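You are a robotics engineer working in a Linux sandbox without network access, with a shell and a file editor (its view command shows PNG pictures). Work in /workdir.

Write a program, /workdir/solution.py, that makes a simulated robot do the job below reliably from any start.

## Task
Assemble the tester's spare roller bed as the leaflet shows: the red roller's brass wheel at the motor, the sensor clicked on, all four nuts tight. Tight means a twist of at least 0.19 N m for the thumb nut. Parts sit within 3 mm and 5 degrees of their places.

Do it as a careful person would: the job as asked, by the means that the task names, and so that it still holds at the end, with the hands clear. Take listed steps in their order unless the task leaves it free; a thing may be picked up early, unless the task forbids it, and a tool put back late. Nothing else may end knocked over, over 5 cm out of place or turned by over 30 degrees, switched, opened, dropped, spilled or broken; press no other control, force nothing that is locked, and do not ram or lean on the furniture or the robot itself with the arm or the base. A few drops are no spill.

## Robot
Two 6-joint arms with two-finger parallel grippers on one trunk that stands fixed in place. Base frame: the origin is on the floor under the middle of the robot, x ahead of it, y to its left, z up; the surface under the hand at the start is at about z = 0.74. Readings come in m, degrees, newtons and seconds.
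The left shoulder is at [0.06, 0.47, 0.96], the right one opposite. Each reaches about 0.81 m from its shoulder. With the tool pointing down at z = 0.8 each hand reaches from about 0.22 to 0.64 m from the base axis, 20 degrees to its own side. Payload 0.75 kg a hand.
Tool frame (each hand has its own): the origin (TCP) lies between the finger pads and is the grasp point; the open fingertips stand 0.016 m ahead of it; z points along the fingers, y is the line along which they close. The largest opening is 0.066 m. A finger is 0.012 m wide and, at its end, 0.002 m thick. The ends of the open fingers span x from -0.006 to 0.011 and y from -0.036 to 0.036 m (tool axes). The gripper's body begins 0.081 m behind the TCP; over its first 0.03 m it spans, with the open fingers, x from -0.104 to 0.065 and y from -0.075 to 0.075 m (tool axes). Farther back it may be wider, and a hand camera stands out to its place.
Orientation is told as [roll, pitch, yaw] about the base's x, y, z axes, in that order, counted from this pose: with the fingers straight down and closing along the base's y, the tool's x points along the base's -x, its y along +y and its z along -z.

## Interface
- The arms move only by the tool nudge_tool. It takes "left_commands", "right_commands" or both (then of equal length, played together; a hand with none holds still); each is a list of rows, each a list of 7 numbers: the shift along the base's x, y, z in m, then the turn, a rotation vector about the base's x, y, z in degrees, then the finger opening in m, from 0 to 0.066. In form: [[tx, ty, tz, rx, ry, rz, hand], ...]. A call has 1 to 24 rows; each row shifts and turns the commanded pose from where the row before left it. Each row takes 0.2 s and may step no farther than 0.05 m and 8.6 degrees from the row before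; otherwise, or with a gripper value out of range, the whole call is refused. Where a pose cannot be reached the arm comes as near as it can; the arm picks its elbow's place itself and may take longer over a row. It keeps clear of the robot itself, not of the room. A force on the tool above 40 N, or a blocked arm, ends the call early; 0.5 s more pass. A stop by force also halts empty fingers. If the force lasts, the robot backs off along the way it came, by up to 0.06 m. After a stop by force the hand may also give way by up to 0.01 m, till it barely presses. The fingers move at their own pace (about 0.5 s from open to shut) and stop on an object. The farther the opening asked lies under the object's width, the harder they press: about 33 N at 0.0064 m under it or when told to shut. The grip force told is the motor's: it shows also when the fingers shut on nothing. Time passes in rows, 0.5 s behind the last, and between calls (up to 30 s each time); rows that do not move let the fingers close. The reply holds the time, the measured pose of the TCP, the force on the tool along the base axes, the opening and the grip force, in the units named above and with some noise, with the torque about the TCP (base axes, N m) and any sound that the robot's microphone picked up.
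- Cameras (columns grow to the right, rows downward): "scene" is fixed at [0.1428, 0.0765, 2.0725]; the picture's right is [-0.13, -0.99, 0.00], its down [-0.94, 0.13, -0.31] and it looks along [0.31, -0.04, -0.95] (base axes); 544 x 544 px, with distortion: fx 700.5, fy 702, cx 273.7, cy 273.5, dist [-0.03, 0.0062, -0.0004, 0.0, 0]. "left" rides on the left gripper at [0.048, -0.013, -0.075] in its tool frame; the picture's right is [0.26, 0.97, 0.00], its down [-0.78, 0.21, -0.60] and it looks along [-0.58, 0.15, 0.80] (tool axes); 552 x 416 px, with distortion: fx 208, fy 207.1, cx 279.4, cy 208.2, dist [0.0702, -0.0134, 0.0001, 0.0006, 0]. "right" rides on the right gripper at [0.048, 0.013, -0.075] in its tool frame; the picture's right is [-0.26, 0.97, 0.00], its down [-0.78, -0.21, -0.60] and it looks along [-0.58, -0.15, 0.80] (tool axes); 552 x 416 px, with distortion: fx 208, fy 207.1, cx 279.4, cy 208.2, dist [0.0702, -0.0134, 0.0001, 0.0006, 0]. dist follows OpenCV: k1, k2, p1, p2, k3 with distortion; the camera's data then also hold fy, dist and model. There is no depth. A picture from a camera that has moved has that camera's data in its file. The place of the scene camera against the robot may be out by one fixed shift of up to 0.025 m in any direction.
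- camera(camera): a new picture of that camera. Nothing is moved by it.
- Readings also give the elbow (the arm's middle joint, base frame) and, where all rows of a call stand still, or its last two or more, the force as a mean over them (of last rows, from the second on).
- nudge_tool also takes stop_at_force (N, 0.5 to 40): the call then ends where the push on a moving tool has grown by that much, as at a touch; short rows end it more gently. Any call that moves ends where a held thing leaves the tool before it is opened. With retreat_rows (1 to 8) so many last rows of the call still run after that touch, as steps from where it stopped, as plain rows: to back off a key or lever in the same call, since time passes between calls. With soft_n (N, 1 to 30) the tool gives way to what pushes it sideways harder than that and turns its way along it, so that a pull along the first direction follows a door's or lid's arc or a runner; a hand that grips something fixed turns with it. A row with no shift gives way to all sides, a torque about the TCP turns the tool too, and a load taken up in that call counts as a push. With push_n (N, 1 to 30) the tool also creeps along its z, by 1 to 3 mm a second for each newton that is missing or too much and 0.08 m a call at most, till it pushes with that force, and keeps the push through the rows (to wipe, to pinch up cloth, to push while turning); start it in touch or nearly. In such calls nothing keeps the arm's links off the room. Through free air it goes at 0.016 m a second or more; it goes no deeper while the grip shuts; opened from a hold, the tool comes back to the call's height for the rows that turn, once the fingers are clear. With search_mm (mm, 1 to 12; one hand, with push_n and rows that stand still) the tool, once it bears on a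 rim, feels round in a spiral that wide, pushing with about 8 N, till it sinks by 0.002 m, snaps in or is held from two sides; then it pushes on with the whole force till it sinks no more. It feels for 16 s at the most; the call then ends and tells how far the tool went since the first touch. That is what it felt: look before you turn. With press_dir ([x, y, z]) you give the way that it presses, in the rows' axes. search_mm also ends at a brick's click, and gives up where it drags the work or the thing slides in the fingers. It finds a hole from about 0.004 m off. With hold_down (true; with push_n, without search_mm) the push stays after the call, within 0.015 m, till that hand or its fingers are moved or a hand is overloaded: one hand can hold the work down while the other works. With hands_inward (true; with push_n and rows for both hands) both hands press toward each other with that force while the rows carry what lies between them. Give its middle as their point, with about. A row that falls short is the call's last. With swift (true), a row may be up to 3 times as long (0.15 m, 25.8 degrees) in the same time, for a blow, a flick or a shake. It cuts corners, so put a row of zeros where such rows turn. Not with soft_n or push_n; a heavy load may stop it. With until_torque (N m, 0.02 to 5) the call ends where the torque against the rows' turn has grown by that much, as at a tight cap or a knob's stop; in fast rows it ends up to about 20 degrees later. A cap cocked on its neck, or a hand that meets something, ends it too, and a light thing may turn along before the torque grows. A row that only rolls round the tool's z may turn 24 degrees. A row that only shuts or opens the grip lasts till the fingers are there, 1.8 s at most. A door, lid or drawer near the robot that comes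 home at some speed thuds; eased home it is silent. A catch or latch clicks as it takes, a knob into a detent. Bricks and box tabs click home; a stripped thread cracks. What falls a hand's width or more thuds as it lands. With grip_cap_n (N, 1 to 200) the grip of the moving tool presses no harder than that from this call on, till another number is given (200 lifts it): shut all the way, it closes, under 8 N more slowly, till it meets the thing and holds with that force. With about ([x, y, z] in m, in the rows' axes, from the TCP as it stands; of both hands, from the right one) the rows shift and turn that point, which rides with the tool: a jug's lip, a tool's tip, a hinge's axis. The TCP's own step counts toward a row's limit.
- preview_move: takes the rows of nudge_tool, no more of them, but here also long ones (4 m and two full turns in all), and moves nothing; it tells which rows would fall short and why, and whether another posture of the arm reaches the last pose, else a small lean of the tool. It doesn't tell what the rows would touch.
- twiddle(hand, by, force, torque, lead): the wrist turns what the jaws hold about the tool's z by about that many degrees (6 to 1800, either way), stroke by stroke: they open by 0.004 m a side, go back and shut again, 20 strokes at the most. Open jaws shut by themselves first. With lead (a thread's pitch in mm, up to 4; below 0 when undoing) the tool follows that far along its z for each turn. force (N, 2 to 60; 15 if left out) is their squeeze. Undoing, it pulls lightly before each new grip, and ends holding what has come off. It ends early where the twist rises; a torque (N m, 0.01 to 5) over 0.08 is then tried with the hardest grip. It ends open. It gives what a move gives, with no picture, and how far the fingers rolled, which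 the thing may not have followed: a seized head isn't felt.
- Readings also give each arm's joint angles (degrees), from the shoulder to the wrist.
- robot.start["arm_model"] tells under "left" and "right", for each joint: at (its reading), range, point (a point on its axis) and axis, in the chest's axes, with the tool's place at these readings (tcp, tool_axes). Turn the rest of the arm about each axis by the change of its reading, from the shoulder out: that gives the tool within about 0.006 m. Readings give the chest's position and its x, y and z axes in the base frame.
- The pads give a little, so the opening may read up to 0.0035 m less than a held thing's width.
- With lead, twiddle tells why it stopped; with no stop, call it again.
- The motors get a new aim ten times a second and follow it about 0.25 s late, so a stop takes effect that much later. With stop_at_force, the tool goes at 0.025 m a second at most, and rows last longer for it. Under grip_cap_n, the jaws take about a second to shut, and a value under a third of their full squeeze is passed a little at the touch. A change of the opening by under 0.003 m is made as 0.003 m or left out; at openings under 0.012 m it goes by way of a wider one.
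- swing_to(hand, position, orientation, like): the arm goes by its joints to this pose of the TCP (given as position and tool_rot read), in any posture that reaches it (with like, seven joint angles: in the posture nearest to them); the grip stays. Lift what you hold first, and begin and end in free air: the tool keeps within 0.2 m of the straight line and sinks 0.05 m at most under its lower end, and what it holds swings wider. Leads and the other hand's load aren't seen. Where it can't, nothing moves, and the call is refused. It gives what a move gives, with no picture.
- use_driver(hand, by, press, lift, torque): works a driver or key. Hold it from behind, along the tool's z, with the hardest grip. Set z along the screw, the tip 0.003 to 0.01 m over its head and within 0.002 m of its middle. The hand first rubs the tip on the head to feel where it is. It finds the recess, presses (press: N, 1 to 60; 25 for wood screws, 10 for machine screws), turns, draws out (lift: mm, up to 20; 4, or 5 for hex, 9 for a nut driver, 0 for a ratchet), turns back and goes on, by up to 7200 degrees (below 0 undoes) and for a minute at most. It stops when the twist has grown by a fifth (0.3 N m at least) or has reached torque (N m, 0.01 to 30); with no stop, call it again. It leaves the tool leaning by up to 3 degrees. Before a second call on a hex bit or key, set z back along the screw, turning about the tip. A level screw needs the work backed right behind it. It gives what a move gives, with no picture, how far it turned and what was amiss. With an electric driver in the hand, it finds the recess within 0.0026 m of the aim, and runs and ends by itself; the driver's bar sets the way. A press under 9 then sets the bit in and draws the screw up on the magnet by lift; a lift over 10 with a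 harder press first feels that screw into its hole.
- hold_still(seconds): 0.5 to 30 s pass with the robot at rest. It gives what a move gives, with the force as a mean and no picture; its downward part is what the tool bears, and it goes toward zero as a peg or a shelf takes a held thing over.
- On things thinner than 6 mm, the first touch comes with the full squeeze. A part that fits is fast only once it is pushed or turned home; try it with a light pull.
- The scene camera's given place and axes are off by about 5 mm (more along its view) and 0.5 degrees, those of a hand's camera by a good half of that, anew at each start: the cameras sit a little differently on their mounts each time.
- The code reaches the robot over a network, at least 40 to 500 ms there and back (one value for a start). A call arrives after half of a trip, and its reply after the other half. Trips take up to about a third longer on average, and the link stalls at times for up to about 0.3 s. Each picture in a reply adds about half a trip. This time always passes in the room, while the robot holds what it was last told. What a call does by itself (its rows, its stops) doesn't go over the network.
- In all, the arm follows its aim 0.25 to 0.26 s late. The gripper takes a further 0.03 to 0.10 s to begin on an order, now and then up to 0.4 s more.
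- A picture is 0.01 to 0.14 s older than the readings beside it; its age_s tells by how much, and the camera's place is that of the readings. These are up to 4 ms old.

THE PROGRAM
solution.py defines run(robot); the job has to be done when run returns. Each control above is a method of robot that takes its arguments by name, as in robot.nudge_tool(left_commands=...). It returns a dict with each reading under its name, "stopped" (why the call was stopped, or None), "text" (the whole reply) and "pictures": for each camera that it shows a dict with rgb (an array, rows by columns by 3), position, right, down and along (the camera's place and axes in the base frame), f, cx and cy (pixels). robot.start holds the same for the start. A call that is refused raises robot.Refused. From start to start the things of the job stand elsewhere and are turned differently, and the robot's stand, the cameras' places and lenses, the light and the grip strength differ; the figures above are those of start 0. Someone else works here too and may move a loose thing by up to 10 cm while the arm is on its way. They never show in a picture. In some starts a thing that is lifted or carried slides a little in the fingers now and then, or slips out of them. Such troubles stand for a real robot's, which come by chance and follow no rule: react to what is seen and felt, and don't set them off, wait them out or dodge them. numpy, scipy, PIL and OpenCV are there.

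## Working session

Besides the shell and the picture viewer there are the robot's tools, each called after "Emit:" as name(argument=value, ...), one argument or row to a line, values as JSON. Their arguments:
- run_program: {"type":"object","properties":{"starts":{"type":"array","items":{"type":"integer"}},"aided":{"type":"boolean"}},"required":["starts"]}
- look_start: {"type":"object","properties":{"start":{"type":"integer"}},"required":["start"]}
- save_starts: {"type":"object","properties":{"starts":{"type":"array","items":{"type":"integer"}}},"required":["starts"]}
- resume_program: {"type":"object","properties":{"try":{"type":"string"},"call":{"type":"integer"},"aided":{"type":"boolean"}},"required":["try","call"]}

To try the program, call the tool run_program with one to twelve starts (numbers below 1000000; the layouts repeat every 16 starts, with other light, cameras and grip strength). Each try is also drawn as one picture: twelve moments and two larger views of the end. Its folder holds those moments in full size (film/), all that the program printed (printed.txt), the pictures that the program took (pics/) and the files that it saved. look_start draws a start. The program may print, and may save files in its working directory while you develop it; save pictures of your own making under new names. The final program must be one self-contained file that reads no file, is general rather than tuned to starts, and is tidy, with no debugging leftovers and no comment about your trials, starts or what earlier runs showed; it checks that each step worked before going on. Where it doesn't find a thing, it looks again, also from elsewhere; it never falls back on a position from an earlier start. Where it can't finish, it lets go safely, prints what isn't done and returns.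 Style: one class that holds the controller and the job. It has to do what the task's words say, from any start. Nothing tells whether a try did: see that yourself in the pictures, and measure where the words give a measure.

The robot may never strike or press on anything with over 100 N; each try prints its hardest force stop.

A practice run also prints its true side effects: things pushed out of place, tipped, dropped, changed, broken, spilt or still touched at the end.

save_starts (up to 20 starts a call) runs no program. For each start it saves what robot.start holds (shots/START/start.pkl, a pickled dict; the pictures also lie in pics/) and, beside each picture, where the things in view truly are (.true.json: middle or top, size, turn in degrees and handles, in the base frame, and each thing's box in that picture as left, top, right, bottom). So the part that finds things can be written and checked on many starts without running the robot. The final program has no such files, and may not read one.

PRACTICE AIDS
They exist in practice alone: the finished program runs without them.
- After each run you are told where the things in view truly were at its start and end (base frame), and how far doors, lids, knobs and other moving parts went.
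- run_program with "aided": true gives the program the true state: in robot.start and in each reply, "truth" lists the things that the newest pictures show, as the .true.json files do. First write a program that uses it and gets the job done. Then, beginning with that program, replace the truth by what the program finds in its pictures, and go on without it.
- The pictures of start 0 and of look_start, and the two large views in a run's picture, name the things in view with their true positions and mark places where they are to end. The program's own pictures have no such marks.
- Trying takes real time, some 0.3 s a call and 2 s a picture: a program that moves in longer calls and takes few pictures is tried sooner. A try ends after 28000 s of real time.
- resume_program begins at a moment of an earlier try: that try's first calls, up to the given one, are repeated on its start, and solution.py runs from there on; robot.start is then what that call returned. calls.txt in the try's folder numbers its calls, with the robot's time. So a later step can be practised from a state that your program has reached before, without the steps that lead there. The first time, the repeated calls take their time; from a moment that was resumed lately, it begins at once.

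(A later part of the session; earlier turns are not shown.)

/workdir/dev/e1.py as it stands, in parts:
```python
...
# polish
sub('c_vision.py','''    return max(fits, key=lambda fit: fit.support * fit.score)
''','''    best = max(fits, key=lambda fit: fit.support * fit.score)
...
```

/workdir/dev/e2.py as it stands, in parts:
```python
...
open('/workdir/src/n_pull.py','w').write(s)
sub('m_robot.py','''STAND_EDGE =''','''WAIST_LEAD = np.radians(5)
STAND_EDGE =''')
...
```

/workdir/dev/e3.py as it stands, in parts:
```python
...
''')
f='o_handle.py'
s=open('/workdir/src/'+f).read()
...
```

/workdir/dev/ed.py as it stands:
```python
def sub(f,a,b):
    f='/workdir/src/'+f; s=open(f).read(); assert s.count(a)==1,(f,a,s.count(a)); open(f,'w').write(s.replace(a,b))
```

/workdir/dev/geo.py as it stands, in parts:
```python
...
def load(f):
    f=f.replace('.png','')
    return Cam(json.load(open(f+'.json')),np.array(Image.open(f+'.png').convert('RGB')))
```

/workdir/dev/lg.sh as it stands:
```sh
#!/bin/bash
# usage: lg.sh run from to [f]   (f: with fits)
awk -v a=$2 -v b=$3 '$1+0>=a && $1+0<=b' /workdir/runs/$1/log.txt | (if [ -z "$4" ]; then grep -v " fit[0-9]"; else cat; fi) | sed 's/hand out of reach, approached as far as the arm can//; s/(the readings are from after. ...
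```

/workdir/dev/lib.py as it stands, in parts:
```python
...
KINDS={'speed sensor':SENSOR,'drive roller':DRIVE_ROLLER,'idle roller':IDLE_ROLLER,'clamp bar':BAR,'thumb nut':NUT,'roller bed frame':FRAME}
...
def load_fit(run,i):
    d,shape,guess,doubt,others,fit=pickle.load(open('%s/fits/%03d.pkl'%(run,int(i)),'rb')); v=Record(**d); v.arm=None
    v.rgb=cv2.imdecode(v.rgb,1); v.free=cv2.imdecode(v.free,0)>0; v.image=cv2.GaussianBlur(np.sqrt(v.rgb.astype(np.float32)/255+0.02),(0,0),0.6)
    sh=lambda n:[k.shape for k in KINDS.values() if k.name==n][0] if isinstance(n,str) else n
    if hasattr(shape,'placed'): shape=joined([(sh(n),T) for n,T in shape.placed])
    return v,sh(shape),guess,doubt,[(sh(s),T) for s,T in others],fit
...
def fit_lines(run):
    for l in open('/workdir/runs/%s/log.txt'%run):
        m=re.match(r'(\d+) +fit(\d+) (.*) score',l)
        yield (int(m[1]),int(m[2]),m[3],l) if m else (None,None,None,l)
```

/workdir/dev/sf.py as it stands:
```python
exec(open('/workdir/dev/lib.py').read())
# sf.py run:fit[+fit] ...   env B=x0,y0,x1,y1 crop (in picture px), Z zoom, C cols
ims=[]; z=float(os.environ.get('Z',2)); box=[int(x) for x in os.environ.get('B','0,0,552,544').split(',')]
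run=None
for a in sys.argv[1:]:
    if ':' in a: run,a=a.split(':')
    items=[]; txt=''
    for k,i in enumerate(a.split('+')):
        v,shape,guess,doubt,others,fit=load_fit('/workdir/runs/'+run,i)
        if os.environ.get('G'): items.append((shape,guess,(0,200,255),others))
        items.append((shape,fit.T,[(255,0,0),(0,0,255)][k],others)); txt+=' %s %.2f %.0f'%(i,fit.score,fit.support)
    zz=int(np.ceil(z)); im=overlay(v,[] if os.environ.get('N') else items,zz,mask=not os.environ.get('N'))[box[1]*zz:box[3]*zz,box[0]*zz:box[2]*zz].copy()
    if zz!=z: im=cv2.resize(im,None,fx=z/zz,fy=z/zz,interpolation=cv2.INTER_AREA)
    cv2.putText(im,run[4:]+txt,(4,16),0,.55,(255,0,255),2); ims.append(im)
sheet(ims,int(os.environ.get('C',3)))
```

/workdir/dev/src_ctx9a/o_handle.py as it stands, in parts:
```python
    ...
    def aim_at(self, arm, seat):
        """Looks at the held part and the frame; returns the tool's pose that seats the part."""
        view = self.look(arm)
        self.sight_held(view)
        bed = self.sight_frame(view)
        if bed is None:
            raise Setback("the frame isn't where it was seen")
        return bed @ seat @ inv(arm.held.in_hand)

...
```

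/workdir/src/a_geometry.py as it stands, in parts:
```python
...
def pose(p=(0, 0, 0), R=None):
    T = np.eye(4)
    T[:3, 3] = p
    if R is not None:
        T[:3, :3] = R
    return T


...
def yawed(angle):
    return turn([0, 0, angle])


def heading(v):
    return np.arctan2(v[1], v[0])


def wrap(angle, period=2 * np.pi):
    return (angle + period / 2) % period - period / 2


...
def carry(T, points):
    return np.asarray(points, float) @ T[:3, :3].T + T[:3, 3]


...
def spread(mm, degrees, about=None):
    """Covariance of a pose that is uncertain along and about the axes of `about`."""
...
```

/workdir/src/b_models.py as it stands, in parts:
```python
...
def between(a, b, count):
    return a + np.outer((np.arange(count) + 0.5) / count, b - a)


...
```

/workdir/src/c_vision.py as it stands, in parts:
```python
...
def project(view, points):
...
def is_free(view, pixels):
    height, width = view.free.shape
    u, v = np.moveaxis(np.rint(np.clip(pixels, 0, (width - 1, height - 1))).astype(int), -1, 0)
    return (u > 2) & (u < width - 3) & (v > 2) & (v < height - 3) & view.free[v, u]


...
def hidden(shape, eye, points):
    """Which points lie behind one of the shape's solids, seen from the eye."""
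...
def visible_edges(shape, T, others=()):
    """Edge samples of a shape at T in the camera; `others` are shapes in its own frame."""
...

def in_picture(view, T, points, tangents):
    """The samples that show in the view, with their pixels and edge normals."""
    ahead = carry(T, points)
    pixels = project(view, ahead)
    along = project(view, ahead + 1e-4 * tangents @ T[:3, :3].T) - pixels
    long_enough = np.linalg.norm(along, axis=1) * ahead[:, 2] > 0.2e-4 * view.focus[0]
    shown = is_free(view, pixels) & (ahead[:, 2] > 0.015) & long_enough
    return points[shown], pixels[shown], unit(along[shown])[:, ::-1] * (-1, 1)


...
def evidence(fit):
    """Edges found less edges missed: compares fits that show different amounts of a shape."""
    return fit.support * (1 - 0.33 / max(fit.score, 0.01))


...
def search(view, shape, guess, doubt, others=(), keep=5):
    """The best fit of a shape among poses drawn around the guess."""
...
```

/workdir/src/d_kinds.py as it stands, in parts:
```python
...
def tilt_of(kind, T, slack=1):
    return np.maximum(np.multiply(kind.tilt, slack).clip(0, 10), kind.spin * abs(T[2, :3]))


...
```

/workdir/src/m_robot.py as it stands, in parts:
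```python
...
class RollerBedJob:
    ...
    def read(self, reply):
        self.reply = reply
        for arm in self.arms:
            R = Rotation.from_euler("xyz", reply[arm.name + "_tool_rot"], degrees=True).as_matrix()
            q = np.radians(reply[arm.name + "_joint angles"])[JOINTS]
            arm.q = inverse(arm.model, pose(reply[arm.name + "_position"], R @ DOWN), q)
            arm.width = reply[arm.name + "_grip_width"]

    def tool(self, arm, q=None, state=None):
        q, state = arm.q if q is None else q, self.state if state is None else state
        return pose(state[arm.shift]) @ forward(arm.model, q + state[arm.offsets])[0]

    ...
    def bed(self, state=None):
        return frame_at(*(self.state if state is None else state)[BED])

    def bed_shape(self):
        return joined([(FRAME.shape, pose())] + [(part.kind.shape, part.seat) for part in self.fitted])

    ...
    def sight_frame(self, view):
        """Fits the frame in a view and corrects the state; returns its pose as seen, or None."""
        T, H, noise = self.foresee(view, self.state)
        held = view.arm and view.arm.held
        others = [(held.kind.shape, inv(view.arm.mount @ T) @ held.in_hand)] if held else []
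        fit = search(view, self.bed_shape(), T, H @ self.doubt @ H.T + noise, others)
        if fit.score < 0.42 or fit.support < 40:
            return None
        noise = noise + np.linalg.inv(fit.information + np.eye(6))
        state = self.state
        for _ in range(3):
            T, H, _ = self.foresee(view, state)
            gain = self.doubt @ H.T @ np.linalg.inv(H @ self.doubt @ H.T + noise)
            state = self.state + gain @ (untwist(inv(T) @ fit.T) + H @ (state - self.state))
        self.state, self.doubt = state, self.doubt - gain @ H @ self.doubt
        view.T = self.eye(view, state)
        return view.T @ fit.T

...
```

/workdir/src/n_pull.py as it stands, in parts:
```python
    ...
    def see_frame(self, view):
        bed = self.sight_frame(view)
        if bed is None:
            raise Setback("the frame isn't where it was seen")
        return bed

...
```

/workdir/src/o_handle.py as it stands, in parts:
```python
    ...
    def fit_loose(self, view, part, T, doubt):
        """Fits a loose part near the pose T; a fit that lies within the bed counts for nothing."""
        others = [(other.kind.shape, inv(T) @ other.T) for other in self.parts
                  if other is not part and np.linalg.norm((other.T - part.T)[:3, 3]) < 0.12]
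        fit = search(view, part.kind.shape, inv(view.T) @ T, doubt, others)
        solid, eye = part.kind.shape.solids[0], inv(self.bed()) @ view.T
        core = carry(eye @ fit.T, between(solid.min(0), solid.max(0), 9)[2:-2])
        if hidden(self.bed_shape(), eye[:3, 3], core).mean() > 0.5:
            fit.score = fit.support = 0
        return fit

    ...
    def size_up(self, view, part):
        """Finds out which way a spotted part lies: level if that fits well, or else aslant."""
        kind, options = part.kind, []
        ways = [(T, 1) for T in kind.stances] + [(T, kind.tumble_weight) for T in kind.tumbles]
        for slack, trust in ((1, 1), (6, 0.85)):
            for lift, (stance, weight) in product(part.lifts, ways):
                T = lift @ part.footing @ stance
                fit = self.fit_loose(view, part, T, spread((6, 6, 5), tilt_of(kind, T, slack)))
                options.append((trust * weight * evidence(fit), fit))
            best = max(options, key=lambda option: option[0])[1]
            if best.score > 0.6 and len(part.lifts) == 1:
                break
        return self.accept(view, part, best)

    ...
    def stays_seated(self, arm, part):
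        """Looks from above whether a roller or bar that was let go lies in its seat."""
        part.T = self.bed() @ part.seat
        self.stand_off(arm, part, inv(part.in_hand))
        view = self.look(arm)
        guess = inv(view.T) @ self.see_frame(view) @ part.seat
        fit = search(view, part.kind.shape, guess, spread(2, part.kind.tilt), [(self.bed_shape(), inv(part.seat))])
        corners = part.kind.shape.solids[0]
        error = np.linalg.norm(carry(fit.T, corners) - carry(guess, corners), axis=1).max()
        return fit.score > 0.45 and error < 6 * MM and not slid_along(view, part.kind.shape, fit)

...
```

```bash
cd /tmp/w; cat > /workdir/dev/t66.py <<'E'
exec(open('/workdir/dev/lib.py').read())
# size_up variants on first looks at bars
cv2.setNumThreads(1)
V=sys.argv[1]; J=RollerBedJob
KN={k.name:k for k in KINDS.values()}
def fit_loose(self, view, part, T, doubt):
    others = [(other.kind.shape, inv(T) @ other.T) for other in self.parts
              if other is not part and np.linalg.norm((other.T - part.T)[:3, 3]) < 0.12]
    fit = search(view, part.kind.shape, inv(view.T) @ T, doubt, others)
    if carry(view.T @ fit.T, part.kind.shape.solids[0])[:, 2].min() < TABLE - 8 * MM:
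        fit.score = fit.support = 0
    return fit
def size_up(self, view, part):
    kind, options = part.kind, []
    ways = [(T, 1) for T in kind.stances] + [(T, kind.tumble_weight) for T in kind.tumbles]
    for slack, trust in PASSES:
        for lift, (stance, weight) in product(part.lifts, ways):
            T = lift @ part.footing @ stance
            fit = self.fit_loose(view, part, T, spread(MMS, tilt_of(kind, T, slack)))
            options.append((trust * weight * evidence(fit), fit, stance))
        _, best, stance = max(options, key=lambda option: option[0])
        if best.score > GOOD and len(part.lifts) == 1:
            break
        if RECENTRE and best.score > 0.35:
            F = view.T @ best.T @ inv(stance)
            part.footing = pose((*F[:2, 3], TABLE), yawed(heading(F[:3, 0])))
    return self.accept(view, part, best)
if V!='A': J.fit_loose=fit_loose; J.size_up=size_up
PASSES,MMS,GOOD,RECENTRE={'A':(0,0,0,0),'B':(((1,1),(3,0.9)),(12,6,5),0.7,True),'C':(((1,1),(6,0.85)),(12,6,5),0.65,True)}[V]
for run,i,footing,others,state,o in pickle.load(open('bars.pkl','rb')):
    j=J.__new__(J); j.state=state; j.fitted=[]; j.misses=[]; j.parts=[Record(kind=KN[n],T=T) for n,T in others]
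    v=load_fit('/workdir/runs/'+run,i)[0]; p=Record(kind=BAR,footing=footing,lifts=[pose()],T=footing@BAR.stances[0])
    fits=[]; acc=J.accept
    def accept(s,v,p,f): fits.append(f); return acc(s,v,p,f)
    j.accept=lambda v,p,f:accept(j,v,p,f)
    t=time.time()
    try: r=j.size_up(v,p)
    except Setback as e: r='SETBACK'
    c=carry(p.T,BAR.shape.solids[0]).mean(0); e=carry(inv(pose(o['centre'],yawed(np.radians(o['yaw'])))),c)*1e3
    tilt=np.degrees(np.arccos(min(1,p.T[2,2]))); dy=wrap(o['yaw']-np.degrees(heading(p.T[:3,0])),180)
    bad=r is not True or abs(e).max()>6 or abs(tilt-o['tilt'])>7
    print('BAD' if bad else 'ok',run,int(run.split('start')[1])%16,i,r,'%.2f'%fits[0].score,e.round(0),'dyaw %.0f tilt %.0f/%d t %.1f'%(dy,tilt,o['tilt'],time.time()-t),flush=True)
E
export OMP_NUM_THREADS=1 OPENBLAS_NUM_THREADS=1; (python3 /workdir/dev/t66.py A > A.txt 2>&1 &  python3 /workdir/dev/t66.py B > B.txt 2>&1; wait); for f in A B; do echo $f; grep -c ok $f.txt; grep -v "^ok" $f.txt; done
```

```text
A
58
BAD 034_start1 1 64 True 0.88 [-10.   7.  -0.] dyaw -1 tilt 0/0 t 2.6
BAD 034_start1 1 75 True 0.83 [-11.   8.  -1.] dyaw -0 tilt 0/0 t 3.6
BAD 034_start12 12 64 True 0.70 [-7. -1. -2.] dyaw -1 tilt 1/0 t 2.8
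BAD 034_start12 12 75 True 0.68 [ 7.  3. -1.] dyaw -1 tilt 1/0 t 4.9
BAD 034_start14 14 73 True 0.85 [10. -8. -0.] dyaw -0 tilt 0/0 t 2.7
BAD 034_start14 14 121 True 0.76 [ 9. -7.  1.] dyaw 0 tilt 0/0 t 3.4
BAD 034_start3 3 62 True 0.79 [-1. -7. -1.] dyaw 0 tilt 0/0 t 3.9
BAD 034_start4 4 73 True 0.69 [ 6.  3. -4.] dyaw -0 tilt 2/12 t 3.3
BAD 034_start7 7 73 True 0.66 [-7.  3. -2.] dyaw 0 tilt 1/0 t 2.7
BAD 037_start18 2 62 True 0.75 [ 7. -3. -1.] dyaw 1 tilt 0/0 t 3.7
BAD 037_start21 5 81 True 0.75 [-7.  5. -2.] dyaw 0 tilt 1/0 t 5.2
BAD 037_start21 5 92 True 0.75 [ 8. -4. -1.] dyaw 1 tilt 0/0 t 4.4
BAD 037_start25 9 66 True 0.73 [-0. 10. -2.] dyaw -0 tilt 1/0 t 3.4
BAD 037_start25 9 77 True 0.83 [ 0. -8. -1.] dyaw 0 tilt 13/14 t 6.1
BAD 037_start26 10 87 True 0.67 [-0.  3. -4.] dyaw 1 tilt 3/15 t 3.8
BAD 037_start28 12 67 True 0.72 [-0. 21. -6.] dyaw -7 tilt 1/0 t 2.9
BAD 037_start30 14 70 True 0.66 [ 8. -7.  1.] dyaw -0 tilt 0/0 t 3.1
BAD 037_start30 14 81 True 0.65 [ 8. -7.  2.] dyaw 0 tilt 4/0 t 7.7
BAD 037_start31 15 89 True 0.68 [-2.  7. -0.] dyaw -0 tilt 0/0 t 4.8
BAD 040_start65 1 71 True 0.70 [-8.  7.  1.] dyaw -0 tilt 0/0 t 3.7
BAD 040_start65 1 84 True 0.68 [-8.  7.  1.] dyaw -0 tilt 0/0 t 4.4
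BAD 040_start67 3 69 True 0.68 [ 1. -9.  1.] dyaw 0 tilt 0/0 t 3.3
BAD 040_start68 4 82 True 0.73 [ 4.  3. -1.] dyaw 0 tilt 3/12 t 3.8
BAD 040_start73 9 69 True 0.75 [-1.  9. -1.] dyaw -0 tilt 1/0 t 4.2
BAD 040_start73 9 82 True 0.71 [ 1. -8. -2.] dyaw -0 tilt 13/14 t 3.9
BAD 040_start74 10 88 True 0.71 [-1.  5. -4.] dyaw 0 tilt 3/15 t 3.7
BAD 040_start78 14 75 True 0.79 [ 9. -7.  1.] dyaw -0 tilt 0/0 t 4.4
BAD 040_start78 14 88 True 0.61 [ 9. -7.  1.] dyaw 0 tilt 1/0 t 3.4
BAD 040_start79 15 82 True 0.72 [-4.  8.  0.] dyaw -0 tilt 90/90 t 4.3
BAD 041_start37 5 83 True 0.83 [ 9. -6. -1.] dyaw 1 tilt 0/0 t 5.3
BAD 041_start37 5 96 True 0.90 [-7.  7. -2.] dyaw 0 tilt 0/0 t 6.2
BAD 041_start46 14 89 True 0.77 [ 7. -6.  1.] dyaw -0 tilt 0/0 t 4.7
BAD 041_start46 14 102 True 0.74 [ 8. -6.  2.] dyaw 0 tilt 0/0 t 4.0
BAD 041_start73 9 78 True 0.74 [-1.  9. -1.] dyaw -0 tilt 1/0 t 5.3
BAD 041_start73 9 91 True 0.76 [ 1. -8. -0.] dyaw -0 tilt 13/14 t 5.1
BAD 041_start81 1 78 True 0.76 [-8.  5.  0.] dyaw -0 tilt 1/0 t 4.4
BAD 041_start81 1 91 True 0.75 [-9.  7.  1.] dyaw -0 tilt 0/0 t 3.4
BAD 041_start82 2 84 True 0.75 [ 8. -2. -1.] dyaw 1 tilt 0/0 t 2.9
BAD 041_start82 2 120 True 0.75 [ 8. -1. -1.] dyaw 1 tilt 0/0 t 4.0
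BAD 042_start101 5 443 True 0.71 [ 8. -1. -2.] dyaw 0 tilt 1/0 t 3.2
BAD 042_start101 5 458 True 0.83 [-7.  3. -2.] dyaw 0 tilt 0/0 t 4.8
BAD 042_start105 9 309 True 0.72 [-1. 11. -1.] dyaw -0 tilt 1/0 t 4.4
BAD 042_start105 9 336 True 0.62 [-0. -9. -2.] dyaw 0 tilt 13/14 t 4.6
BAD 042_start108 12 123 True 0.94 [6. 3. 0.] dyaw -1 tilt 1/0 t 4.6
BAD 042_start93 13 82 True 0.66 [11. 13. -9.] dyaw 0 tilt 92/9 t 7.3
BAD 042_start94 14 91 True 0.72 [ 9. -7.  1.] dyaw -0 tilt 0/0 t 4.0
BAD 042_start94 14 116 True 0.65 [ 9. -7.  1.] dyaw 0 tilt 1/0 t 3.8
BAD 042_start95 15 231 True 0.70 [-2.  8. -1.] dyaw 0 tilt 1/0 t 3.3
BAD 042_start95 15 246 True 0.55 [-1.  6.  1.] dyaw 0 tilt 94/90 t 6.9
BAD 042_start97 1 253 True 0.76 [-10.   7.   1.] dyaw -0 tilt 1/0 t 5.0
BAD 042_start97 1 268 True 0.72 [-8.  8.  1.] dyaw -0 tilt 0/0 t 5.1
BAD 042_start98 2 115 True 0.75 [ 6.  0. -1.] dyaw 1 tilt 0/0 t 4.1
B
59
BAD 034_start1 1 64 True 0.87 [-10.   7.  -0.] dyaw -1 tilt 0/0 t 2.8
BAD 034_start1 1 75 True 0.82 [-11.   8.  -1.] dyaw -0 tilt 0/0 t 2.5
BAD 034_start12 12 64 True 0.74 [-8. -1. -2.] dyaw -1 tilt 2/0 t 5.5
BAD 034_start12 12 75 True 0.68 [ 6.  3. -1.] dyaw -1 tilt 1/0 t 4.1
BAD 034_start14 14 73 True 0.85 [10. -8. -0.] dyaw -0 tilt 0/0 t 3.2
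BAD 034_start14 14 121 True 0.77 [10. -7.  0.] dyaw 0 tilt 1/0 t 3.5
BAD 034_start3 3 62 True 0.80 [-2. -7. -1.] dyaw 0 tilt 0/0 t 3.1
BAD 034_start4 4 73 True 0.74 [7. 3. 5.] dyaw 0 tilt 6/12 t 4.9
BAD 034_start7 7 73 True 0.66 [-7.  3. -2.] dyaw 0 tilt 1/0 t 6.1
BAD 037_start18 2 62 True 0.74 [ 7. -3. -1.] dyaw 1 tilt 0/0 t 4.4
BAD 037_start21 5 81 True 0.75 [-7.  5. -2.] dyaw 0 tilt 1/0 t 3.5
BAD 037_start21 5 92 True 0.75 [ 8. -4. -1.] dyaw 1 tilt 0/0 t 4.1
BAD 037_start25 9 66 True 0.73 [-1. 10. -2.] dyaw -0 tilt 1/0 t 4.5
BAD 037_start25 9 77 True 0.83 [ 0. -8. -1.] dyaw 0 tilt 13/14 t 4.5
BAD 037_start26 10 87 True 0.67 [-0.  3. -4.] dyaw 1 tilt 3/15 t 8.0
BAD 037_start28 12 67 True 0.72 [-0. 21. -6.] dyaw -7 tilt 1/0 t 6.8
BAD 037_start30 14 70 True 0.66 [ 8. -7.  1.] dyaw -0 tilt 0/0 t 8.5
BAD 037_start30 14 81 True 0.63 [ 8. -7.  1.] dyaw 0 tilt 2/0 t 6.4
BAD 037_start31 15 89 True 0.74 [-2.  7. -0.] dyaw -0 tilt 3/0 t 7.8
BAD 040_start65 1 71 True 0.70 [-8.  7.  1.] dyaw -0 tilt 0/0 t 5.4
BAD 040_start65 1 84 True 0.68 [-8.  7.  1.] dyaw -0 tilt 0/0 t 8.0
BAD 040_start67 3 69 True 0.68 [ 1. -9.  1.] dyaw 0 tilt 0/0 t 7.6
BAD 040_start68 4 82 True 0.73 [ 5.  3. -1.] dyaw 0 tilt 3/12 t 3.9
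BAD 040_start73 9 69 True 0.75 [-1.  9. -1.] dyaw -0 tilt 1/0 t 4.2
BAD 040_start73 9 82 True 0.71 [ 1. -8. -2.] dyaw -0 tilt 13/14 t 4.2
BAD 040_start74 10 88 True 0.71 [-1.  5. -4.] dyaw 0 tilt 3/15 t 5.4
BAD 040_start78 14 75 True 0.79 [ 9. -7.  1.] dyaw -0 tilt 0/0 t 5.6
BAD 040_start78 14 88 True 0.70 [ 9. -7.  2.] dyaw 0 tilt 3/0 t 7.2
BAD 040_start79 15 82 True 0.72 [-4.  8.  0.] dyaw -0 tilt 90/90 t 4.4
BAD 041_start37 5 83 True 0.83 [ 9. -6. -1.] dyaw 1 tilt 0/0 t 3.3
BAD 041_start37 5 96 True 0.90 [-7.  7. -2.] dyaw 0 tilt 0/0 t 3.8
BAD 041_start46 14 89 True 0.77 [ 7. -6.  1.] dyaw -0 tilt 0/0 t 5.2
BAD 041_start46 14 102 True 0.74 [ 8. -6.  2.] dyaw 0 tilt 0/0 t 5.0
BAD 041_start73 9 78 True 0.73 [-1.  9. -1.] dyaw -0 tilt 1/0 t 3.9
BAD 041_start73 9 91 True 0.76 [ 1. -8. -0.] dyaw -0 tilt 13/14 t 3.8
BAD 041_start77 13 74 True 0.68 [-2. -3.  6.] dyaw -0 tilt 7/9 t 6.9
BAD 041_start81 1 78 True 0.76 [-8.  5.  0.] dyaw -0 tilt 1/0 t 3.6
BAD 041_start81 1 91 True 0.75 [-9.  7.  1.] dyaw -0 tilt 0/0 t 4.4
BAD 041_start82 2 84 True 0.74 [ 8. -2. -1.] dyaw 1 tilt 0/0 t 5.3
BAD 041_start82 2 120 True 0.74 [ 8. -1. -1.] dyaw 1 tilt 0/0 t 3.7
BAD 042_start101 5 443 True 0.71 [ 8. -1. -2.] dyaw 0 tilt 1/0 t 3.4
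BAD 042_start101 5 458 True 0.83 [-7.  3. -2.] dyaw 0 tilt 0/0 t 6.5
BAD 042_start105 9 309 True 0.71 [-1. 11. -1.] dyaw -0 tilt 1/0 t 3.0
BAD 042_start105 9 336 True 0.53 [ -0. -10.  -3.] dyaw 0 tilt 4/14 t 10.9
BAD 042_start108 12 123 True 0.94 [6. 3. 0.] dyaw -1 tilt 1/0 t 2.7
BAD 042_start94 14 91 True 0.72 [ 9. -7.  1.] dyaw -0 tilt 0/0 t 3.7
BAD 042_start94 14 116 True 0.72 [ 9. -7.  1.] dyaw -0 tilt 3/0 t 8.9
BAD 042_start95 15 231 True 0.79 [-2.  8. -2.] dyaw -0 tilt 4/0 t 9.7
BAD 042_start97 1 253 True 0.75 [-10.   7.   1.] dyaw -0 tilt 1/0 t 6.1
BAD 042_start97 1 268 True 0.72 [-8.  8.  1.] dyaw -0 tilt 0/0 t 7.2
BAD 042_start98 2 115 True 0.76 [ 6.  0. -1.] dyaw 1 tilt 0/0 t 4.2
```

```bash
cd /workdir; python3 - <<'E'
import sys; sys.path.insert(0,'dev')
from ed import sub
sub('o_handle.py','''        """Fits a loose part near the pose T; a fit that lies within the bed counts for nothing."""
        others = [(other.kind.shape, inv(T) @ other.T) for other in self.parts
                  if other is not part and np.linalg.norm((other.T - part.T)[:3, 3]) < 0.12]
        fit = search(view, part.kind.shape, inv(view.T) @ T, doubt, others)
        solid, eye = part.kind.shape.solids[0], inv(self.bed()) @ view.T
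        core = carry(eye @ fit.T, between(solid.min(0), solid.max(0), 9)[2:-2])
        if hidden(self.bed_shape(), eye[:3, 3], core).mean() > 0.5:
''','''        """Fits a loose part near the pose T; a fit that lies within the bed or the table counts for nothing."""
        others = [(other.kind.shape, inv(T) @ other.T) for other in self.parts
                  if other is not part and np.linalg.norm((other.T - part.T)[:3, 3]) < 0.12]
        fit = search(view, part.kind.shape, inv(view.T) @ T, doubt, others)
        solid, eye = part.kind.shape.solids[0], inv(self.bed()) @ view.T
        core = carry(eye @ fit.T, between(solid.min(0), solid.max(0), 9)[2:-2])
        if (hidden(self.bed_shape(), eye[:3, 3], core).mean() > 0.5
                or carry(view.T @ fit.T, solid)[:, 2].min() < TABLE - 12 * MM):
''')
sub('o_handle.py','''        for slack, trust in ((1, 1), (6, 0.85)):
            for lift, (stance, weight) in product(part.lifts, ways):
                T = lift @ part.footing @ stance
                fit = self.fit_loose(view, part, T, spread((6, 6, 5), tilt_of(kind, T, slack)))
                options.append((trust * weight * evidence(fit), fit))
            best = max(options, key=lambda option: option[0])[1]
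            if best.score > 0.6 and len(part.lifts) == 1:
                break
''','''        footing, mm = part.footing, np.maximum((6, 6, 5), 55 * np.ptp(kind.shape.points, axis=0))
        for slack, trust in ((1, 1), (5, 0.85)):
            for lift, (stance, weight) in product(part.lifts, ways):
                T = lift @ footing @ stance
                fit = self.fit_loose(view, part, T, spread(mm, tilt_of(kind, T, slack)))
                options.append((trust * weight * evidence(fit), fit, lift, stance))
            _, best, lift, stance = max(options, key=lambda option: option[0])
            if best.score > 0.65 and len(part.lifts) == 1:
                break
            if best.score > 0.35:
                T = inv(lift) @ view.T @ best.T @ inv(stance)
                footing = pose((*T[:2, 3], TABLE), yawed(heading(T[:3, 0])))
''')
sub('m_robot.py','''        if fit.score < 0.42 or fit.support < 40:''','''        if fit.score < 0.42 - 0.007 * len(self.fitted) or fit.support < 40:''')
sub('o_handle.py','''        guess = inv(view.T) @ self.see_frame(view) @ part.seat
''','''        self.sight_frame(view)
        guess = inv(view.T) @ self.bed() @ part.seat
''')
E
cat dev/ed.py; cd /tmp/w; cat > /workdir/dev/t67.py <<'E'
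exec(open('/workdir/dev/lib.py').read())
# dataset of first close looks at strays in round 042
class Un(pickle.Unpickler):
    def persistent_load(s,n): return KINDS[n]
def load_calls(run):
    f=open('/workdir/runs/%s/calls.pkl'%run,'rb'); out=[]
    while True:
        try: out.append(Record(**dict(zip('n k kw r arms state stack'.split(),pickle.load(f)))))
        except EOFError: return out
KN={k.name:k for k in KINDS.values()}; out=[]
for d in sorted(glob.glob('/workdir/runs/042_start*')):
    run=os.path.basename(d); calls={c.n:c for c in load_calls(run)}; want=None; L=list(fit_lines(run))
    for k,(n,i,name,l) in enumerate(L):
        if 'STRAY' in l: want=l.split('STRAY')[1].split('[')[0].strip(); wl=l
        if 'fit_part ====' in l: ck=l.split()[0]
        if want and name and want.startswith(name):
            v,sh,guess,*_=load_fit(d,i)
            if v.rgb.shape[0]!=416: continue
            want=None; st=Un(open(d+'/ck_%s.pkl'%ck,'rb')).load()[0]; kind=KN[name]
            ps=[p for p in st['parts'] if p.kind is kind]
            if not ps or len(ps[0].lifts)==1: continue
            res=[x[3].strip() for x in L[k:k+140] if x[0] is None][:3]
            out.append((run,i,ck,calls[n].state)); print(len(out)-1,run[9:],n,i,' '.join(wl.split()[4:]),'|',' '.join(res[0].split()[1:])[:70],'|',' '.join(res[-1].split()[1:])[:50])
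pickle.dump(out,open('strays.pkl','wb'))
E
python3 /workdir/dev/t67.py
```

```text
def sub(f,a,b):
    f='/workdir/src/'+f; s=open(f).read(); assert s.count(a)==1,(f,a,s.count(a)); open(f,'w').write(s.replace(a,b))
0 100 194 131 sensor 1.07 [-85.73 97.84 38.3 ] | accept -> True 0.58 [272.94 76.2 795.76] tilt 90 | accept -> True 0.56 [279.51 76.86 795.29] tilt 90
1 101 75 25 sensor 1.31 [-90.64 -62.35 38.3 ] | accept -> True 0.56 [451.25 79.77 793.06] tilt 0 | accept -> True 0.54 [451.44 79.77 791.82] tilt 1
2 101 87 108 sensor 1.26 [ 43.37 -60.48 38.3 ] | accept -> True 0.64 [319.54 68.06 763.36] tilt 180 | accept -> True 0.47 [314.27 69.44 770.04] tilt 180
3 101 127 200 sensor 1.26 [43.07 60.41 38.3 ] | accept -> True 0.58 [341.19 -40.77 766.63] tilt 91 | accept -> True 0.40 [341.28 -30.82 766.8 ] tilt 91
4 101 141 283 sensor 1.54 [-11.7 60.85 38.3 ] | accept -> True 0.68 [386.24 -45.03 798.62] tilt 1 | accept -> True 0.69 [385.89 -45.06 800.39] tilt 1
5 101 190 376 red roller 1.61 [-85.81 -27.78 29. ] | accept -> True 0.78 [452.73 46.59 783.55] tilt 14 | accept -> True 0.72 [452.96 48. 782.54] tilt 14
6 103 124 46 idle roller 1.28 [-81.52 43.79 29. ] | accept -> True 0.77 [368.98 106.82 787.04] tilt 23 | accept -> True 0.78 [368.39 106.36 787.5 ] tilt 24
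7 103 170 72 idle roller 1.31 [-49.67 47.65 29. ] | accept -> True 0.79 [368.03 78.16 788.54] tilt 8 | accept -> True 0.81 [368. 78.24 788.52] tilt 7
8 105 238 172 clamp bar 1.55 [ 21.88 -61.02 32.6 ] | accept -> True 0.53 [264.91 -89.1 784.64] tilt 95 | pick right [264.91 -89.1 784.64] tilt 95 lean 4 ro
9 105 258 215 clamp bar 1.54 [ 20.49 -60.35 32.6 ] | accept -> True 0.55 [272.93 -81.59 791.48] tilt 6 | pick right [272.93 -81.59 791.48] tilt 6 lean 2 ro
10 105 277 258 clamp bar 1.54 [ 20.48 -60.68 32.6 ] | accept -> True 0.54 [273.34 -88.26 786.47] tilt 1 | pick right [273.34 -88.26 786.47] tilt 1 lean 5 ro
11 108 103 34 red roller 1.57 [ -6.03 106.17 29. ] | accept -> True 0.84 [358.27 102.44 771.32] tilt 15 | accept -> True 0.82 [359.15 102.32 772.44] tilt 15
12 93 349 140 clamp bar 1.34 [ 17.82 -60.54 32.6 ] | accept -> True 0.64 [261.87 -0.54 792.51] tilt 96 | pick left [261.87 -0.54 792.51] tilt 96 lean 6 rol
13 93 365 183 clamp bar 1.32 [ 18.3 -60.21 32.6 ] | accept -> True 0.61 [262.17 4.48 792.14] tilt 95 | pick right [262.17 4.48 792.14] tilt 95 lean 7 rol
14 93 406 235 clamp bar 1.36 [ 16.47 -61.05 32.6 ] | accept -> True 0.62 [261.8 1.4 792.77] tilt 95 | pick left [261.8 1.4 792.77] tilt 95 lean 13 roll 
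15 94 123 46 idle roller 1.50 [ 39.93 109.91 29. ] | accept -> True 0.73 [411.34 86.72 768.1 ] tilt 18 | accept -> True 0.74 [411.33 86.82 767.79] tilt 19
16 94 361 170 thumb nut 1.76 [-102.3 10.35 30. ] | accept -> True 0.71 [260.03 -4.55 768.54] tilt 0 | accept -> True 0.72 [260.46 -6.84 767.59] tilt 0
17 95 80 25 sensor 1.55 [ 2.2 1.78 38.3 ] | accept -> True 0.74 [342.76 -7.81 772.9 ] tilt 1 | accept -> True 0.70 [342.16 -7.48 775.08] tilt 0
18 95 280 171 idle roller 1.41 [ 34.14 -14.61 29. ] | accept -> True 0.39 [348.24 24.46 796.18] tilt 19 | SETBACK in accept : the idle roller isn't where it
19 95 289 183 idle roller 1.21 [ 34. -14.52 29. ] | accept -> True 0.55 [343.47 27.04 781.74] tilt 12 | SETBACK in accept : the idle roller isn't where it
20 95 320 204 idle roller 1.39 [32. 17.42 29. ] | accept -> True 0.52 [341.8 24.64 785.47] tilt 12 | accept -> True 0.48 [339.76 26.83 783.51] tilt 10
21 95 551 310 clamp bar 1.15 [-116.84 41.19 32.6 ] | accept -> True 0.63 [ 301.27 -113.5 786.5 ] tilt 81 | pick right [ 301.27 -113.5 786.5 ] tilt 81 lean 13
22 95 562 352 clamp bar 1.16 [-116.88 41.1 32.6 ] | accept -> True 0.51 [ 298.23 -111.39 774.56] tilt 86 | pick right [ 298.23 -111.39 774.56] tilt 86 lean 1
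23 95 578 395 clamp bar 1.15 [-116.9 39.1 32.6] | accept -> False 0.58 [ 317.67 -117.27 804.62] tilt 81 | make_room -> False [ 322.53 -111.47 800.08]
24 96 98 34 red roller 1.72 [-67.92 16.11 29. ] | accept -> True 0.88 [343.78 92.63 774.7 ] tilt 13 | accept -> True 0.88 [344.08 92.95 774.03] tilt 14
25 96 240 111 clamp bar 1.74 [49.2 96.11 32.6 ] | accept -> True 0.91 [426.28 -26.94 762.7 ] tilt 4 | pick right [426.28 -26.94 762.7 ] tilt 4 lean 14 r
26 96 252 154 clamp bar 1.75 [49.46 95.95 32.6 ] | accept -> True 0.85 [426.69 -26.76 762.55] tilt 1 | pick right [426.69 -26.76 762.55] tilt 1 lean 7 ro
27 97 91 25 sensor 1.57 [63.99 31.48 38.3 ] | accept -> True 0.80 [292.12 -22.64 758.46] tilt 90 | accept -> True 0.70 [289.74 -21.08 761.55] tilt 91
28 97 226 154 idle roller 1.34 [-31.22 21.06 29. ] | accept -> True 0.39 [398.78 -15.68 781.21] tilt 23 | SETBACK in accept : the idle roller isn't where it
29 97 340 204 idle roller 1.41 [32.3 20.43 29. ] | accept -> True 0.48 [332.08 -2.06 782.81] tilt 0 | SETBACK in accept : the idle roller isn't where it
30 98 95 34 red roller 1.61 [-81.78 11.82 29. ] | accept -> True 0.87 [339.31 103.99 779.82] tilt 16 | accept -> True 0.84 [339.24 103.52 779.53] tilt 16
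31 98 139 70 idle roller 1.41 [-86.1 29.36 29. ] | accept -> True 0.81 [358.04 107.04 782.51] tilt 18 | accept -> True 0.83 [358.07 106.44 782.66] tilt 19
32 98 332 189 thumb nut 1.60 [ -4.95 101.34 30. ] | accept -> True 0.82 [432.2 27.73 769.32] tilt 0 | accept -> True 0.83 [432.04 27.46 768.89] tilt 0
33 99 209 75 idle roller 1.27 [-71.66 87.92 29. ] | accept -> True 0.71 [411.74 70.08 794.23] tilt 0 | accept -> True 0.74 [409.64 67.02 793.92] tilt 0
34 99 396 186 thumb nut 1.72 [-50.81 99.07 30. ] | accept -> True 0.71 [434.85 33. 764.4 ] tilt 0 | accept -> True 0.81 [437.14 32.34 765.69] tilt 0
```

```bash
cd /workdir; python3 - <<'E'
import sys; sys.path.insert(0,'dev')
from ed import sub
sub('c_vision.py','''def in_picture(view''','''def cover_edges(view, shape, T):
    """Marks a shape's own edges in the view, so that they aren't taken for another one's."""
    points, tangents = visible_edges(shape, T)
    ahead = carry(T, np.vstack([points + tangents * shift * MM for shift in (-1, 0, 1)]))
    pixels = project(view, ahead[ahead[:, 2] > 0.015])
    u, v = np.rint(pixels[is_free(view, pixels)]).astype(int).T
    mask = np.zeros(view.free.shape, np.uint8)
    mask[v, u] = 1
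    view.free = view.free & (cv2.dilate(mask, np.ones((5, 5), np.uint8)) == 0)


def in_picture(view''')
E
cd /tmp/w; cat > /workdir/dev/t68.py <<'E'
exec(open('/workdir/dev/lib.py').read())
cv2.setNumThreads(1)
class Un(pickle.Unpickler):
    def persistent_load(s,n): return KINDS[n]
J=RollerBedJob; TRUE={0,4,5,6,7,11,15,16,17,24,25,26,27,30,31,32,33,34}
for k,(run,i,ck,state) in list(enumerate(pickle.load(open('strays.pkl','rb'))))[int(sys.argv[1])::2]:
    d='/workdir/runs/'+run; j=J.__new__(J); vars(j).update(Un(open(d+'/ck_%s.pkl'%ck,'rb')).load()[0]); j.state=state
    v,sh,*_=load_fit(d,i); v.arm=[a for a in j.arms if np.abs(j.tool(a,v.q)@a.mount-v.T).max()<0.01][0]; v.arm.held=None
    p=[p for p in j.parts if p.kind.shape is sh][0]
    j.sight_frame(v); cover_edges(v,j.bed_shape(),inv(v.T)@j.bed())
    fits=[]; acc=J.accept
    j.accept=lambda v,p,f:(fits.append(f),acc(j,v,p,f))[1]
    t=time.time()
    try: r=j.size_up(v,p)
    except Setback as e: r='SETBACK'
    print(k,'true ' if k in TRUE else 'FALSE',p.kind.name,r,'%.2f %.0f'%(fits[0].score,fits[0].support),(p.T[:3,3]*1e3).round(),'tilt %.0f t %.0f'%(np.degrees(np.arccos(min(1,p.T[2,2]))),time.time()-t),flush=True)
    pickle.dump((v.free,fits[0].T),open('stray%d.pkl'%k,'wb'))
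E
export OMP_NUM_THREADS=1 OPENBLAS_NUM_THREADS=1; (python3 /workdir/dev/t68.py 0 > A.txt 2>&1 &  python3 /workdir/dev/t68.py 1 > B.txt 2>&1; wait); cat A.txt B.txt | sort -k2,2 -k1,1n
```

```text
1 FALSE sensor True 0.38 29 [443.  68. 783.] tilt 92 t 28
2 FALSE sensor True 0.40 16 [317.  86. 769.] tilt 90 t 27
3 FALSE sensor True 0.47 33 [303. -50. 770.] tilt 89 t 30
8 FALSE clamp bar SETBACK 0.35 41 [ 274. -101.  786.] tilt 0 t 15
9 FALSE clamp bar True 0.39 72 [251. -53. 747.] tilt 90 t 23
10 FALSE clamp bar SETBACK 0.34 57 [274. -99. 786.] tilt 0 t 11
12 FALSE clamp bar True 0.39 54 [258.  -4. 762.] tilt 92 t 17
13 FALSE clamp bar SETBACK 0.34 18 [271. -16. 786.] tilt 0 t 14
14 FALSE clamp bar True 0.43 27 [256.  -2. 775.] tilt 91 t 13
18 FALSE idle roller SETBACK 0.00 0 [358.  27. 782.] tilt 0 t 4
19 FALSE idle roller SETBACK 0.00 0 [358.  27. 782.] tilt 0 t 3
20 FALSE idle roller SETBACK 0.00 0 [326.  25. 782.] tilt 0 t 3
21 FALSE clamp bar False 0.41 46 [ 230. -102.  781.] tilt 89 t 26
22 FALSE clamp bar False 0.37 47 [ 197. -100.  769.] tilt 89 t 25
23 FALSE clamp bar True 0.39 22 [ 289. -120.  819.] tilt 38 t 26
28 FALSE idle roller SETBACK 0.00 0 [395. -20. 782.] tilt 0 t 4
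29 FALSE idle roller SETBACK 0.00 0 [331. -20. 782.] tilt 0 t 4
0 true  sensor True 0.50 52 [273.  87. 781.] tilt 96 t 35
4 true  sensor True 0.57 54 [385. -46. 801.] tilt 0 t 30
5 true  red roller True 0.75 101 [453.  47. 784.] tilt 14 t 15
6 true  idle roller True 0.69 78 [369. 107. 787.] tilt 21 t 7
7 true  idle roller True 0.74 69 [367.  78. 791.] tilt 5 t 5
11 true  red roller True 0.85 126 [358. 103. 770.] tilt 15 t 12
15 true  idle roller True 0.61 63 [412.  87. 765.] tilt 8 t 5
16 true  thumb nut True 0.73 49 [260.  -5. 769.] tilt 0 t 46
17 true  sensor True 0.71 86 [344.  -8. 770.] tilt 1 t 35
24 true  red roller True 0.85 112 [345.  92. 775.] tilt 13 t 11
25 true  clamp bar True 0.90 189 [426. -27. 764.] tilt 4 t 30
26 true  clamp bar True 0.85 175 [427. -26. 763.] tilt 1 t 29
27 true  sensor True 0.79 89 [292. -23. 758.] tilt 90 t 29
30 true  red roller True 0.83 93 [340. 104. 779.] tilt 16 t 11
31 true  idle roller True 0.70 82 [357. 108. 786.] tilt 15 t 5
32 true  thumb nut True 0.80 61 [432.  28. 769.] tilt 0 t 48
33 true  idle roller True 0.73 67 [411.  70. 794.] tilt 0 t 5
34 true  thumb nut True 0.73 52 [437.  32. 761.] tilt 0 t 41
```

```bash
cd /workdir; dev/lg.sh 042_start94 359 362 f | awk '/fit[0-9]/{print $2,$6,$8}' | tr '\n' ';' | cut -c1-1800; echo; dev/lg.sh 042_start94 362 385 f| cut -c1-120 | head -30; dev/lg.sh 042_start99 380 420 | cut -c1-130 | head -20; grep -A3 "INJECTED DROP thumb" runs/042_start99/log.txt
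```

```text
fit170 0.67 57;fit171 0.37 38;fit172 0.47 50;fit173 0.38 40;fit174 0.44 35;fit175 0.47 47;fit176 0.47 48;fit177 0.48 49;fit178 0.41 37;fit179 0.58 64;fit180 0.71 60;fit181 0.43 40;fit182 0.46 48;fit183 0.40 41;fit184 0.43 35;fit185 0.44 44;fit186 0.45 46;fit187 0.53 54;fit188 0.42 38;fit189 0.64 71;fit190 0.66 56;fit191 0.37 38;fit192 0.37 39;fit193 0.37 38;fit194 0.43 35;fit195 0.33 34;fit196 0.46 47;fit197 0.38 39;fit198 0.41 38;fit199 0.63 70;fit200 0.33 28;fit201 0.33 35;fit202 0.38 40;fit203 0.33 34;fit204 0.38 38;fit205 0.33 33;fit206 0.35 35;fit207 0.31 31;fit208 0.34 31;fit209 0.41 45;fit210 0.28 23;fit211 0.31 32;fit212 0.37 39;fit213 0.25 26;fit214 0.33 20;fit215 0.33 33;fit216 0.31 30;fit217 0.32 32;fit218 0.32 29;fit219 0.37 41;fit220 0.71 60;fit221 0.38 38;fit222 0.50 52;fit223 0.40 38;fit224 0.47 42;fit225 0.39 39;fit226 0.50 52;fit227 0.50 51;fit228 0.38 22;fit229 0.63 69;fit230 0.72 61;fit231 0.47 49;fit232 0.49 51;fit233 0.45 47;fit234 0.43 39;fit235 0.47 48;fit236 0.50 51;fit237 0.52 53;fit238 0.41 38;fit239 0.65 72;fit240 0.70 59;fit241 0.39 35;fit242 0.40 42;fit243 0.38 35;fit244 0.40 24;fit245 0.42 43;fit246 0.46 47;fit247 0.45 40;fit248 0.43 40;fit249 0.63 70;fit250 0.39 32;fit251 0.38 33;fit252 0.39 41;fit253 0.35 37;fit254 0.36 37;fit255 0.34 35;fit256 0.38 38;fit257 0.41 41;fit258 0.35 29;fit259 0.43 47;fit260 0.34 28;fit261 0.29 29;fit262 0.30 31;fit263 0.30 31;fit264 0.33 34;fit265 0.37 38;fit266 0.32 32;fit267 0.35 35;fit268 0.32 31;fit269 0.40 44;

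362 pick left [260.03 -4.55 768.54] tilt 0 lean 8 roll -0 yaw -0
363 fit270 thumb nut score 0.72 sup 61 [ 0.43 -2.29 -0.95 0.05 -0.16 -0. ]
363 accept -> True 0.72 [260.46 -6.84 767.59] tilt 0
363 sidestep -> 0
365 fit271 thumb nut score 0.53 sup 44 [ 0.18 -0.05 -2.52 0.02 -0.18 0. ]
365 accept -> True 0.53 [260.66 -6.9 765.07] tilt 1
369 pick -> 0.0231 [ 0.18 0. -0.79 0.06 0.07 -0.13]
370 fit272 thumb nut score 0.56 sup 29 [ 0.15 -0.16 -0.56 -0.01 -1.66 0.01]
372 fit273 thumb nut score 0.61 sup 31 [ 0.46 -0.06 -1.19 -0.03 0.95 -0.01]
372 fit274 frame score 0.63 sup 383 [-0.47 0.06 0.98 -0.18 -0.05 0.1 ]
374 fit275 thumb nut score 0.53 sup 26 [ 0.25 -0.01 -0.76 -0.03 0.62 -0.01]
374 fit276 frame score 0.58 sup 337 [ 0.48 -0.23 0.78 -0.11 -0.07 0.07]
377 lower -> True [ 0.16 -0.08 -2.31 -0.06 -0.03 0.05] lean 7 roll -0 yaw -63 [-0.2, -0.8, -0.3]
379 holds_fast -> False
381 fit277 thumb nut score 0.53 sup 26 [ 0.36 -0.06 -1. -0.02 0.9 0. ]
381 fit278 frame score 0.59 sup 342 [ 0.09 -0.11 0.96 -0.1 -0.06 0.04]
382 lower -> True [ 0.1 0.04 -3.88 0.11 0.04 -0.16] lean 7 roll -0 yaw -63 [1.5, -2.0, -2.1]
384 holds_fast -> False
381 SETBACK in INJECTED DROP thumb nut [-38.02 74.74 107. ]
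384 SETBACK in fit_part : dropped
384 recover t888
391 find_frame -> [ 0.33 -0. -1.58]
394 note -> STRAY thumb nut 1.72 [-50.81 99.07 30. ]
394 spot_parts -> scene tnut(430 49 1.72) tnut(330 -290 1.64) tnut(432 -320 1.56)
394 fit_part ==== thumb nut [-98. 61.] t915
396 accept -> True 0.71 [434.85 33. 764.4 ] tilt 0
398 pick left [434.85 33. 764.4 ] tilt 0 lean 16 roll 0 yaw -177
399 accept -> True 0.81 [437.14 32.34 765.69] tilt 0
399 sidestep -> 0
401 accept -> True 0.84 [437.52 32.73 766.16] tilt 0
405 pick -> 0.0249 [ 0.96 0.96 -0.15 -0.05 -0.16 -0.05]
415 lower -> True [-1.04 0.7 -3.32 0.1 0.12 -0.11] lean 18 roll -0 yaw -15 [-5.3, 5.1, -2.0]
417 holds_fast -> False
381 SETBACK in INJECTED DROP thumb nut [-38.02  74.74 107.  ]
   TRUE thumb nut [-99.  -60.5  54. ] yaw -151 tilt 0
384 SETBACK in fit_part : dropped
384 recover  t888
```

```bash
cd /workdir; dev/lg.sh 042_start99 405 470 f | cut -c1-130 | head -24; tail -12 runs/042_start99/log.txt | cut -c1-150; Z=3 C=3 B=180,100,400,300 python3 dev/sf.py 042_start94:230 239 271 272 042_start99:288 292
```

```text
405 pick -> 0.0249 [ 0.96 0.96 -0.15 -0.05 -0.16 -0.05]
406 fit288 thumb nut score 0.53 sup 27 [-0.79 -0.96 -1.21 1.33 -1.31 0.01]
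409 fit289 thumb nut score 0.66 sup 39 [-0.63 -0.78 -2.3 0.45 -0.46 -0. ]
409 fit290 frame score 0.61 sup 354 [ 2.55 -0.92 2.02 -0.07 -0.29 -0.03]
411 fit291 thumb nut score 0.59 sup 31 [-0.67 -0.86 -2.16 1.1 -1.11 -0.01]
411 fit292 frame score 0.63 sup 320 [ 1.09 -0.17 1.88 -0.1 -0.24 0.11]
415 lower -> True [-1.04 0.7 -3.32 0.1 0.12 -0.11] lean 18 roll -0 yaw -15 [-5.3, 5.1, -2.0]
417 holds_fast -> False
419 fit293 thumb nut score 0.61 sup 34 [-0.17 -0.41 -2.93 0.34 -0.31 0.02]
419 fit294 frame score 0.61 sup 307 [ 0.84 -0.34 1.72 -0.09 -0.21 0.1 ]
422 lower -> True [ 0.28 -1.01 0.95 -0.39 -0.36 -0.25] lean 17 roll -0 yaw -15 [3.4, -3.5, 0.8]
424 holds_fast -> False
426 fit295 thumb nut score 0.64 sup 35 [-0.17 -0.42 -2.85 0.12 -0.14 -0. ]
426 fit296 frame score 0.62 sup 331 [ 0.79 0.05 1.65 -0.04 -0.2 0.08]
428 lower -> True [-1.61 1.46 -2.75 0.27 0.27 -0.21] lean 16 roll -0 yaw -15 [0.2, -0.6, -1.4]
430 holds_fast -> False
432 fit297 thumb nut score 0.66 sup 36 [-0.11 -0.41 -2.93 0.21 -0.2 0.02]
432 fit298 frame score 0.62 sup 327 [ 0.52 -0.09 1.51 -0.08 -0.17 0.02]
438 lower -> True [-1.92 0.91 -3.35 0.11 0.27 -0.2 ] lean 16 roll -0 yaw -15 [-4.6, 5.8, -3.3]
440 holds_fast -> False
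442 fit299 thumb nut score 0.62 sup 34 [-0.12 -0.31 -2.99 -0.13 0.1 -0. ]
442 fit300 frame score 0.62 sup 328 [ 0.63 -0.03 1.45 -0.03 -0.16 0.09]
447 lower -> True [-0.06 -0.1 -3.19 -0.01 -0.24 -0.13] lean 16 roll 0 yaw -15 [2.6, -3.5, -1.2]
449 holds_fast -> False
531   holds_fast -> True
534 recover  t1252
   TRUE drive roller [-67.    7.5  19. ] yaw 0 tilt 7
   TRUE idle roller [-33.   -0.5  19. ] yaw 0 tilt 10
   TRUE idle roller [33.  -0.5 19. ] yaw 0 tilt 9
   TRUE idle roller [67.   0.5 19. ] yaw 0 tilt 37
   TRUE clamp bar [ -0.  -61.5  33. ] yaw 0 tilt 0
   TRUE clamp bar [ 0.  61.5 33. ] yaw -180 tilt 0
   TRUE speed sensor [-0.  -0.5 12. ] yaw -1 tilt 0
   TRUE thumb nut [-99.  -60.5  54. ] yaw -151 tilt 0
   TRUE thumb nut [-98.   61.5  54. ] yaw -124 tilt 0
END t1260 real 1941 cpu 196
```

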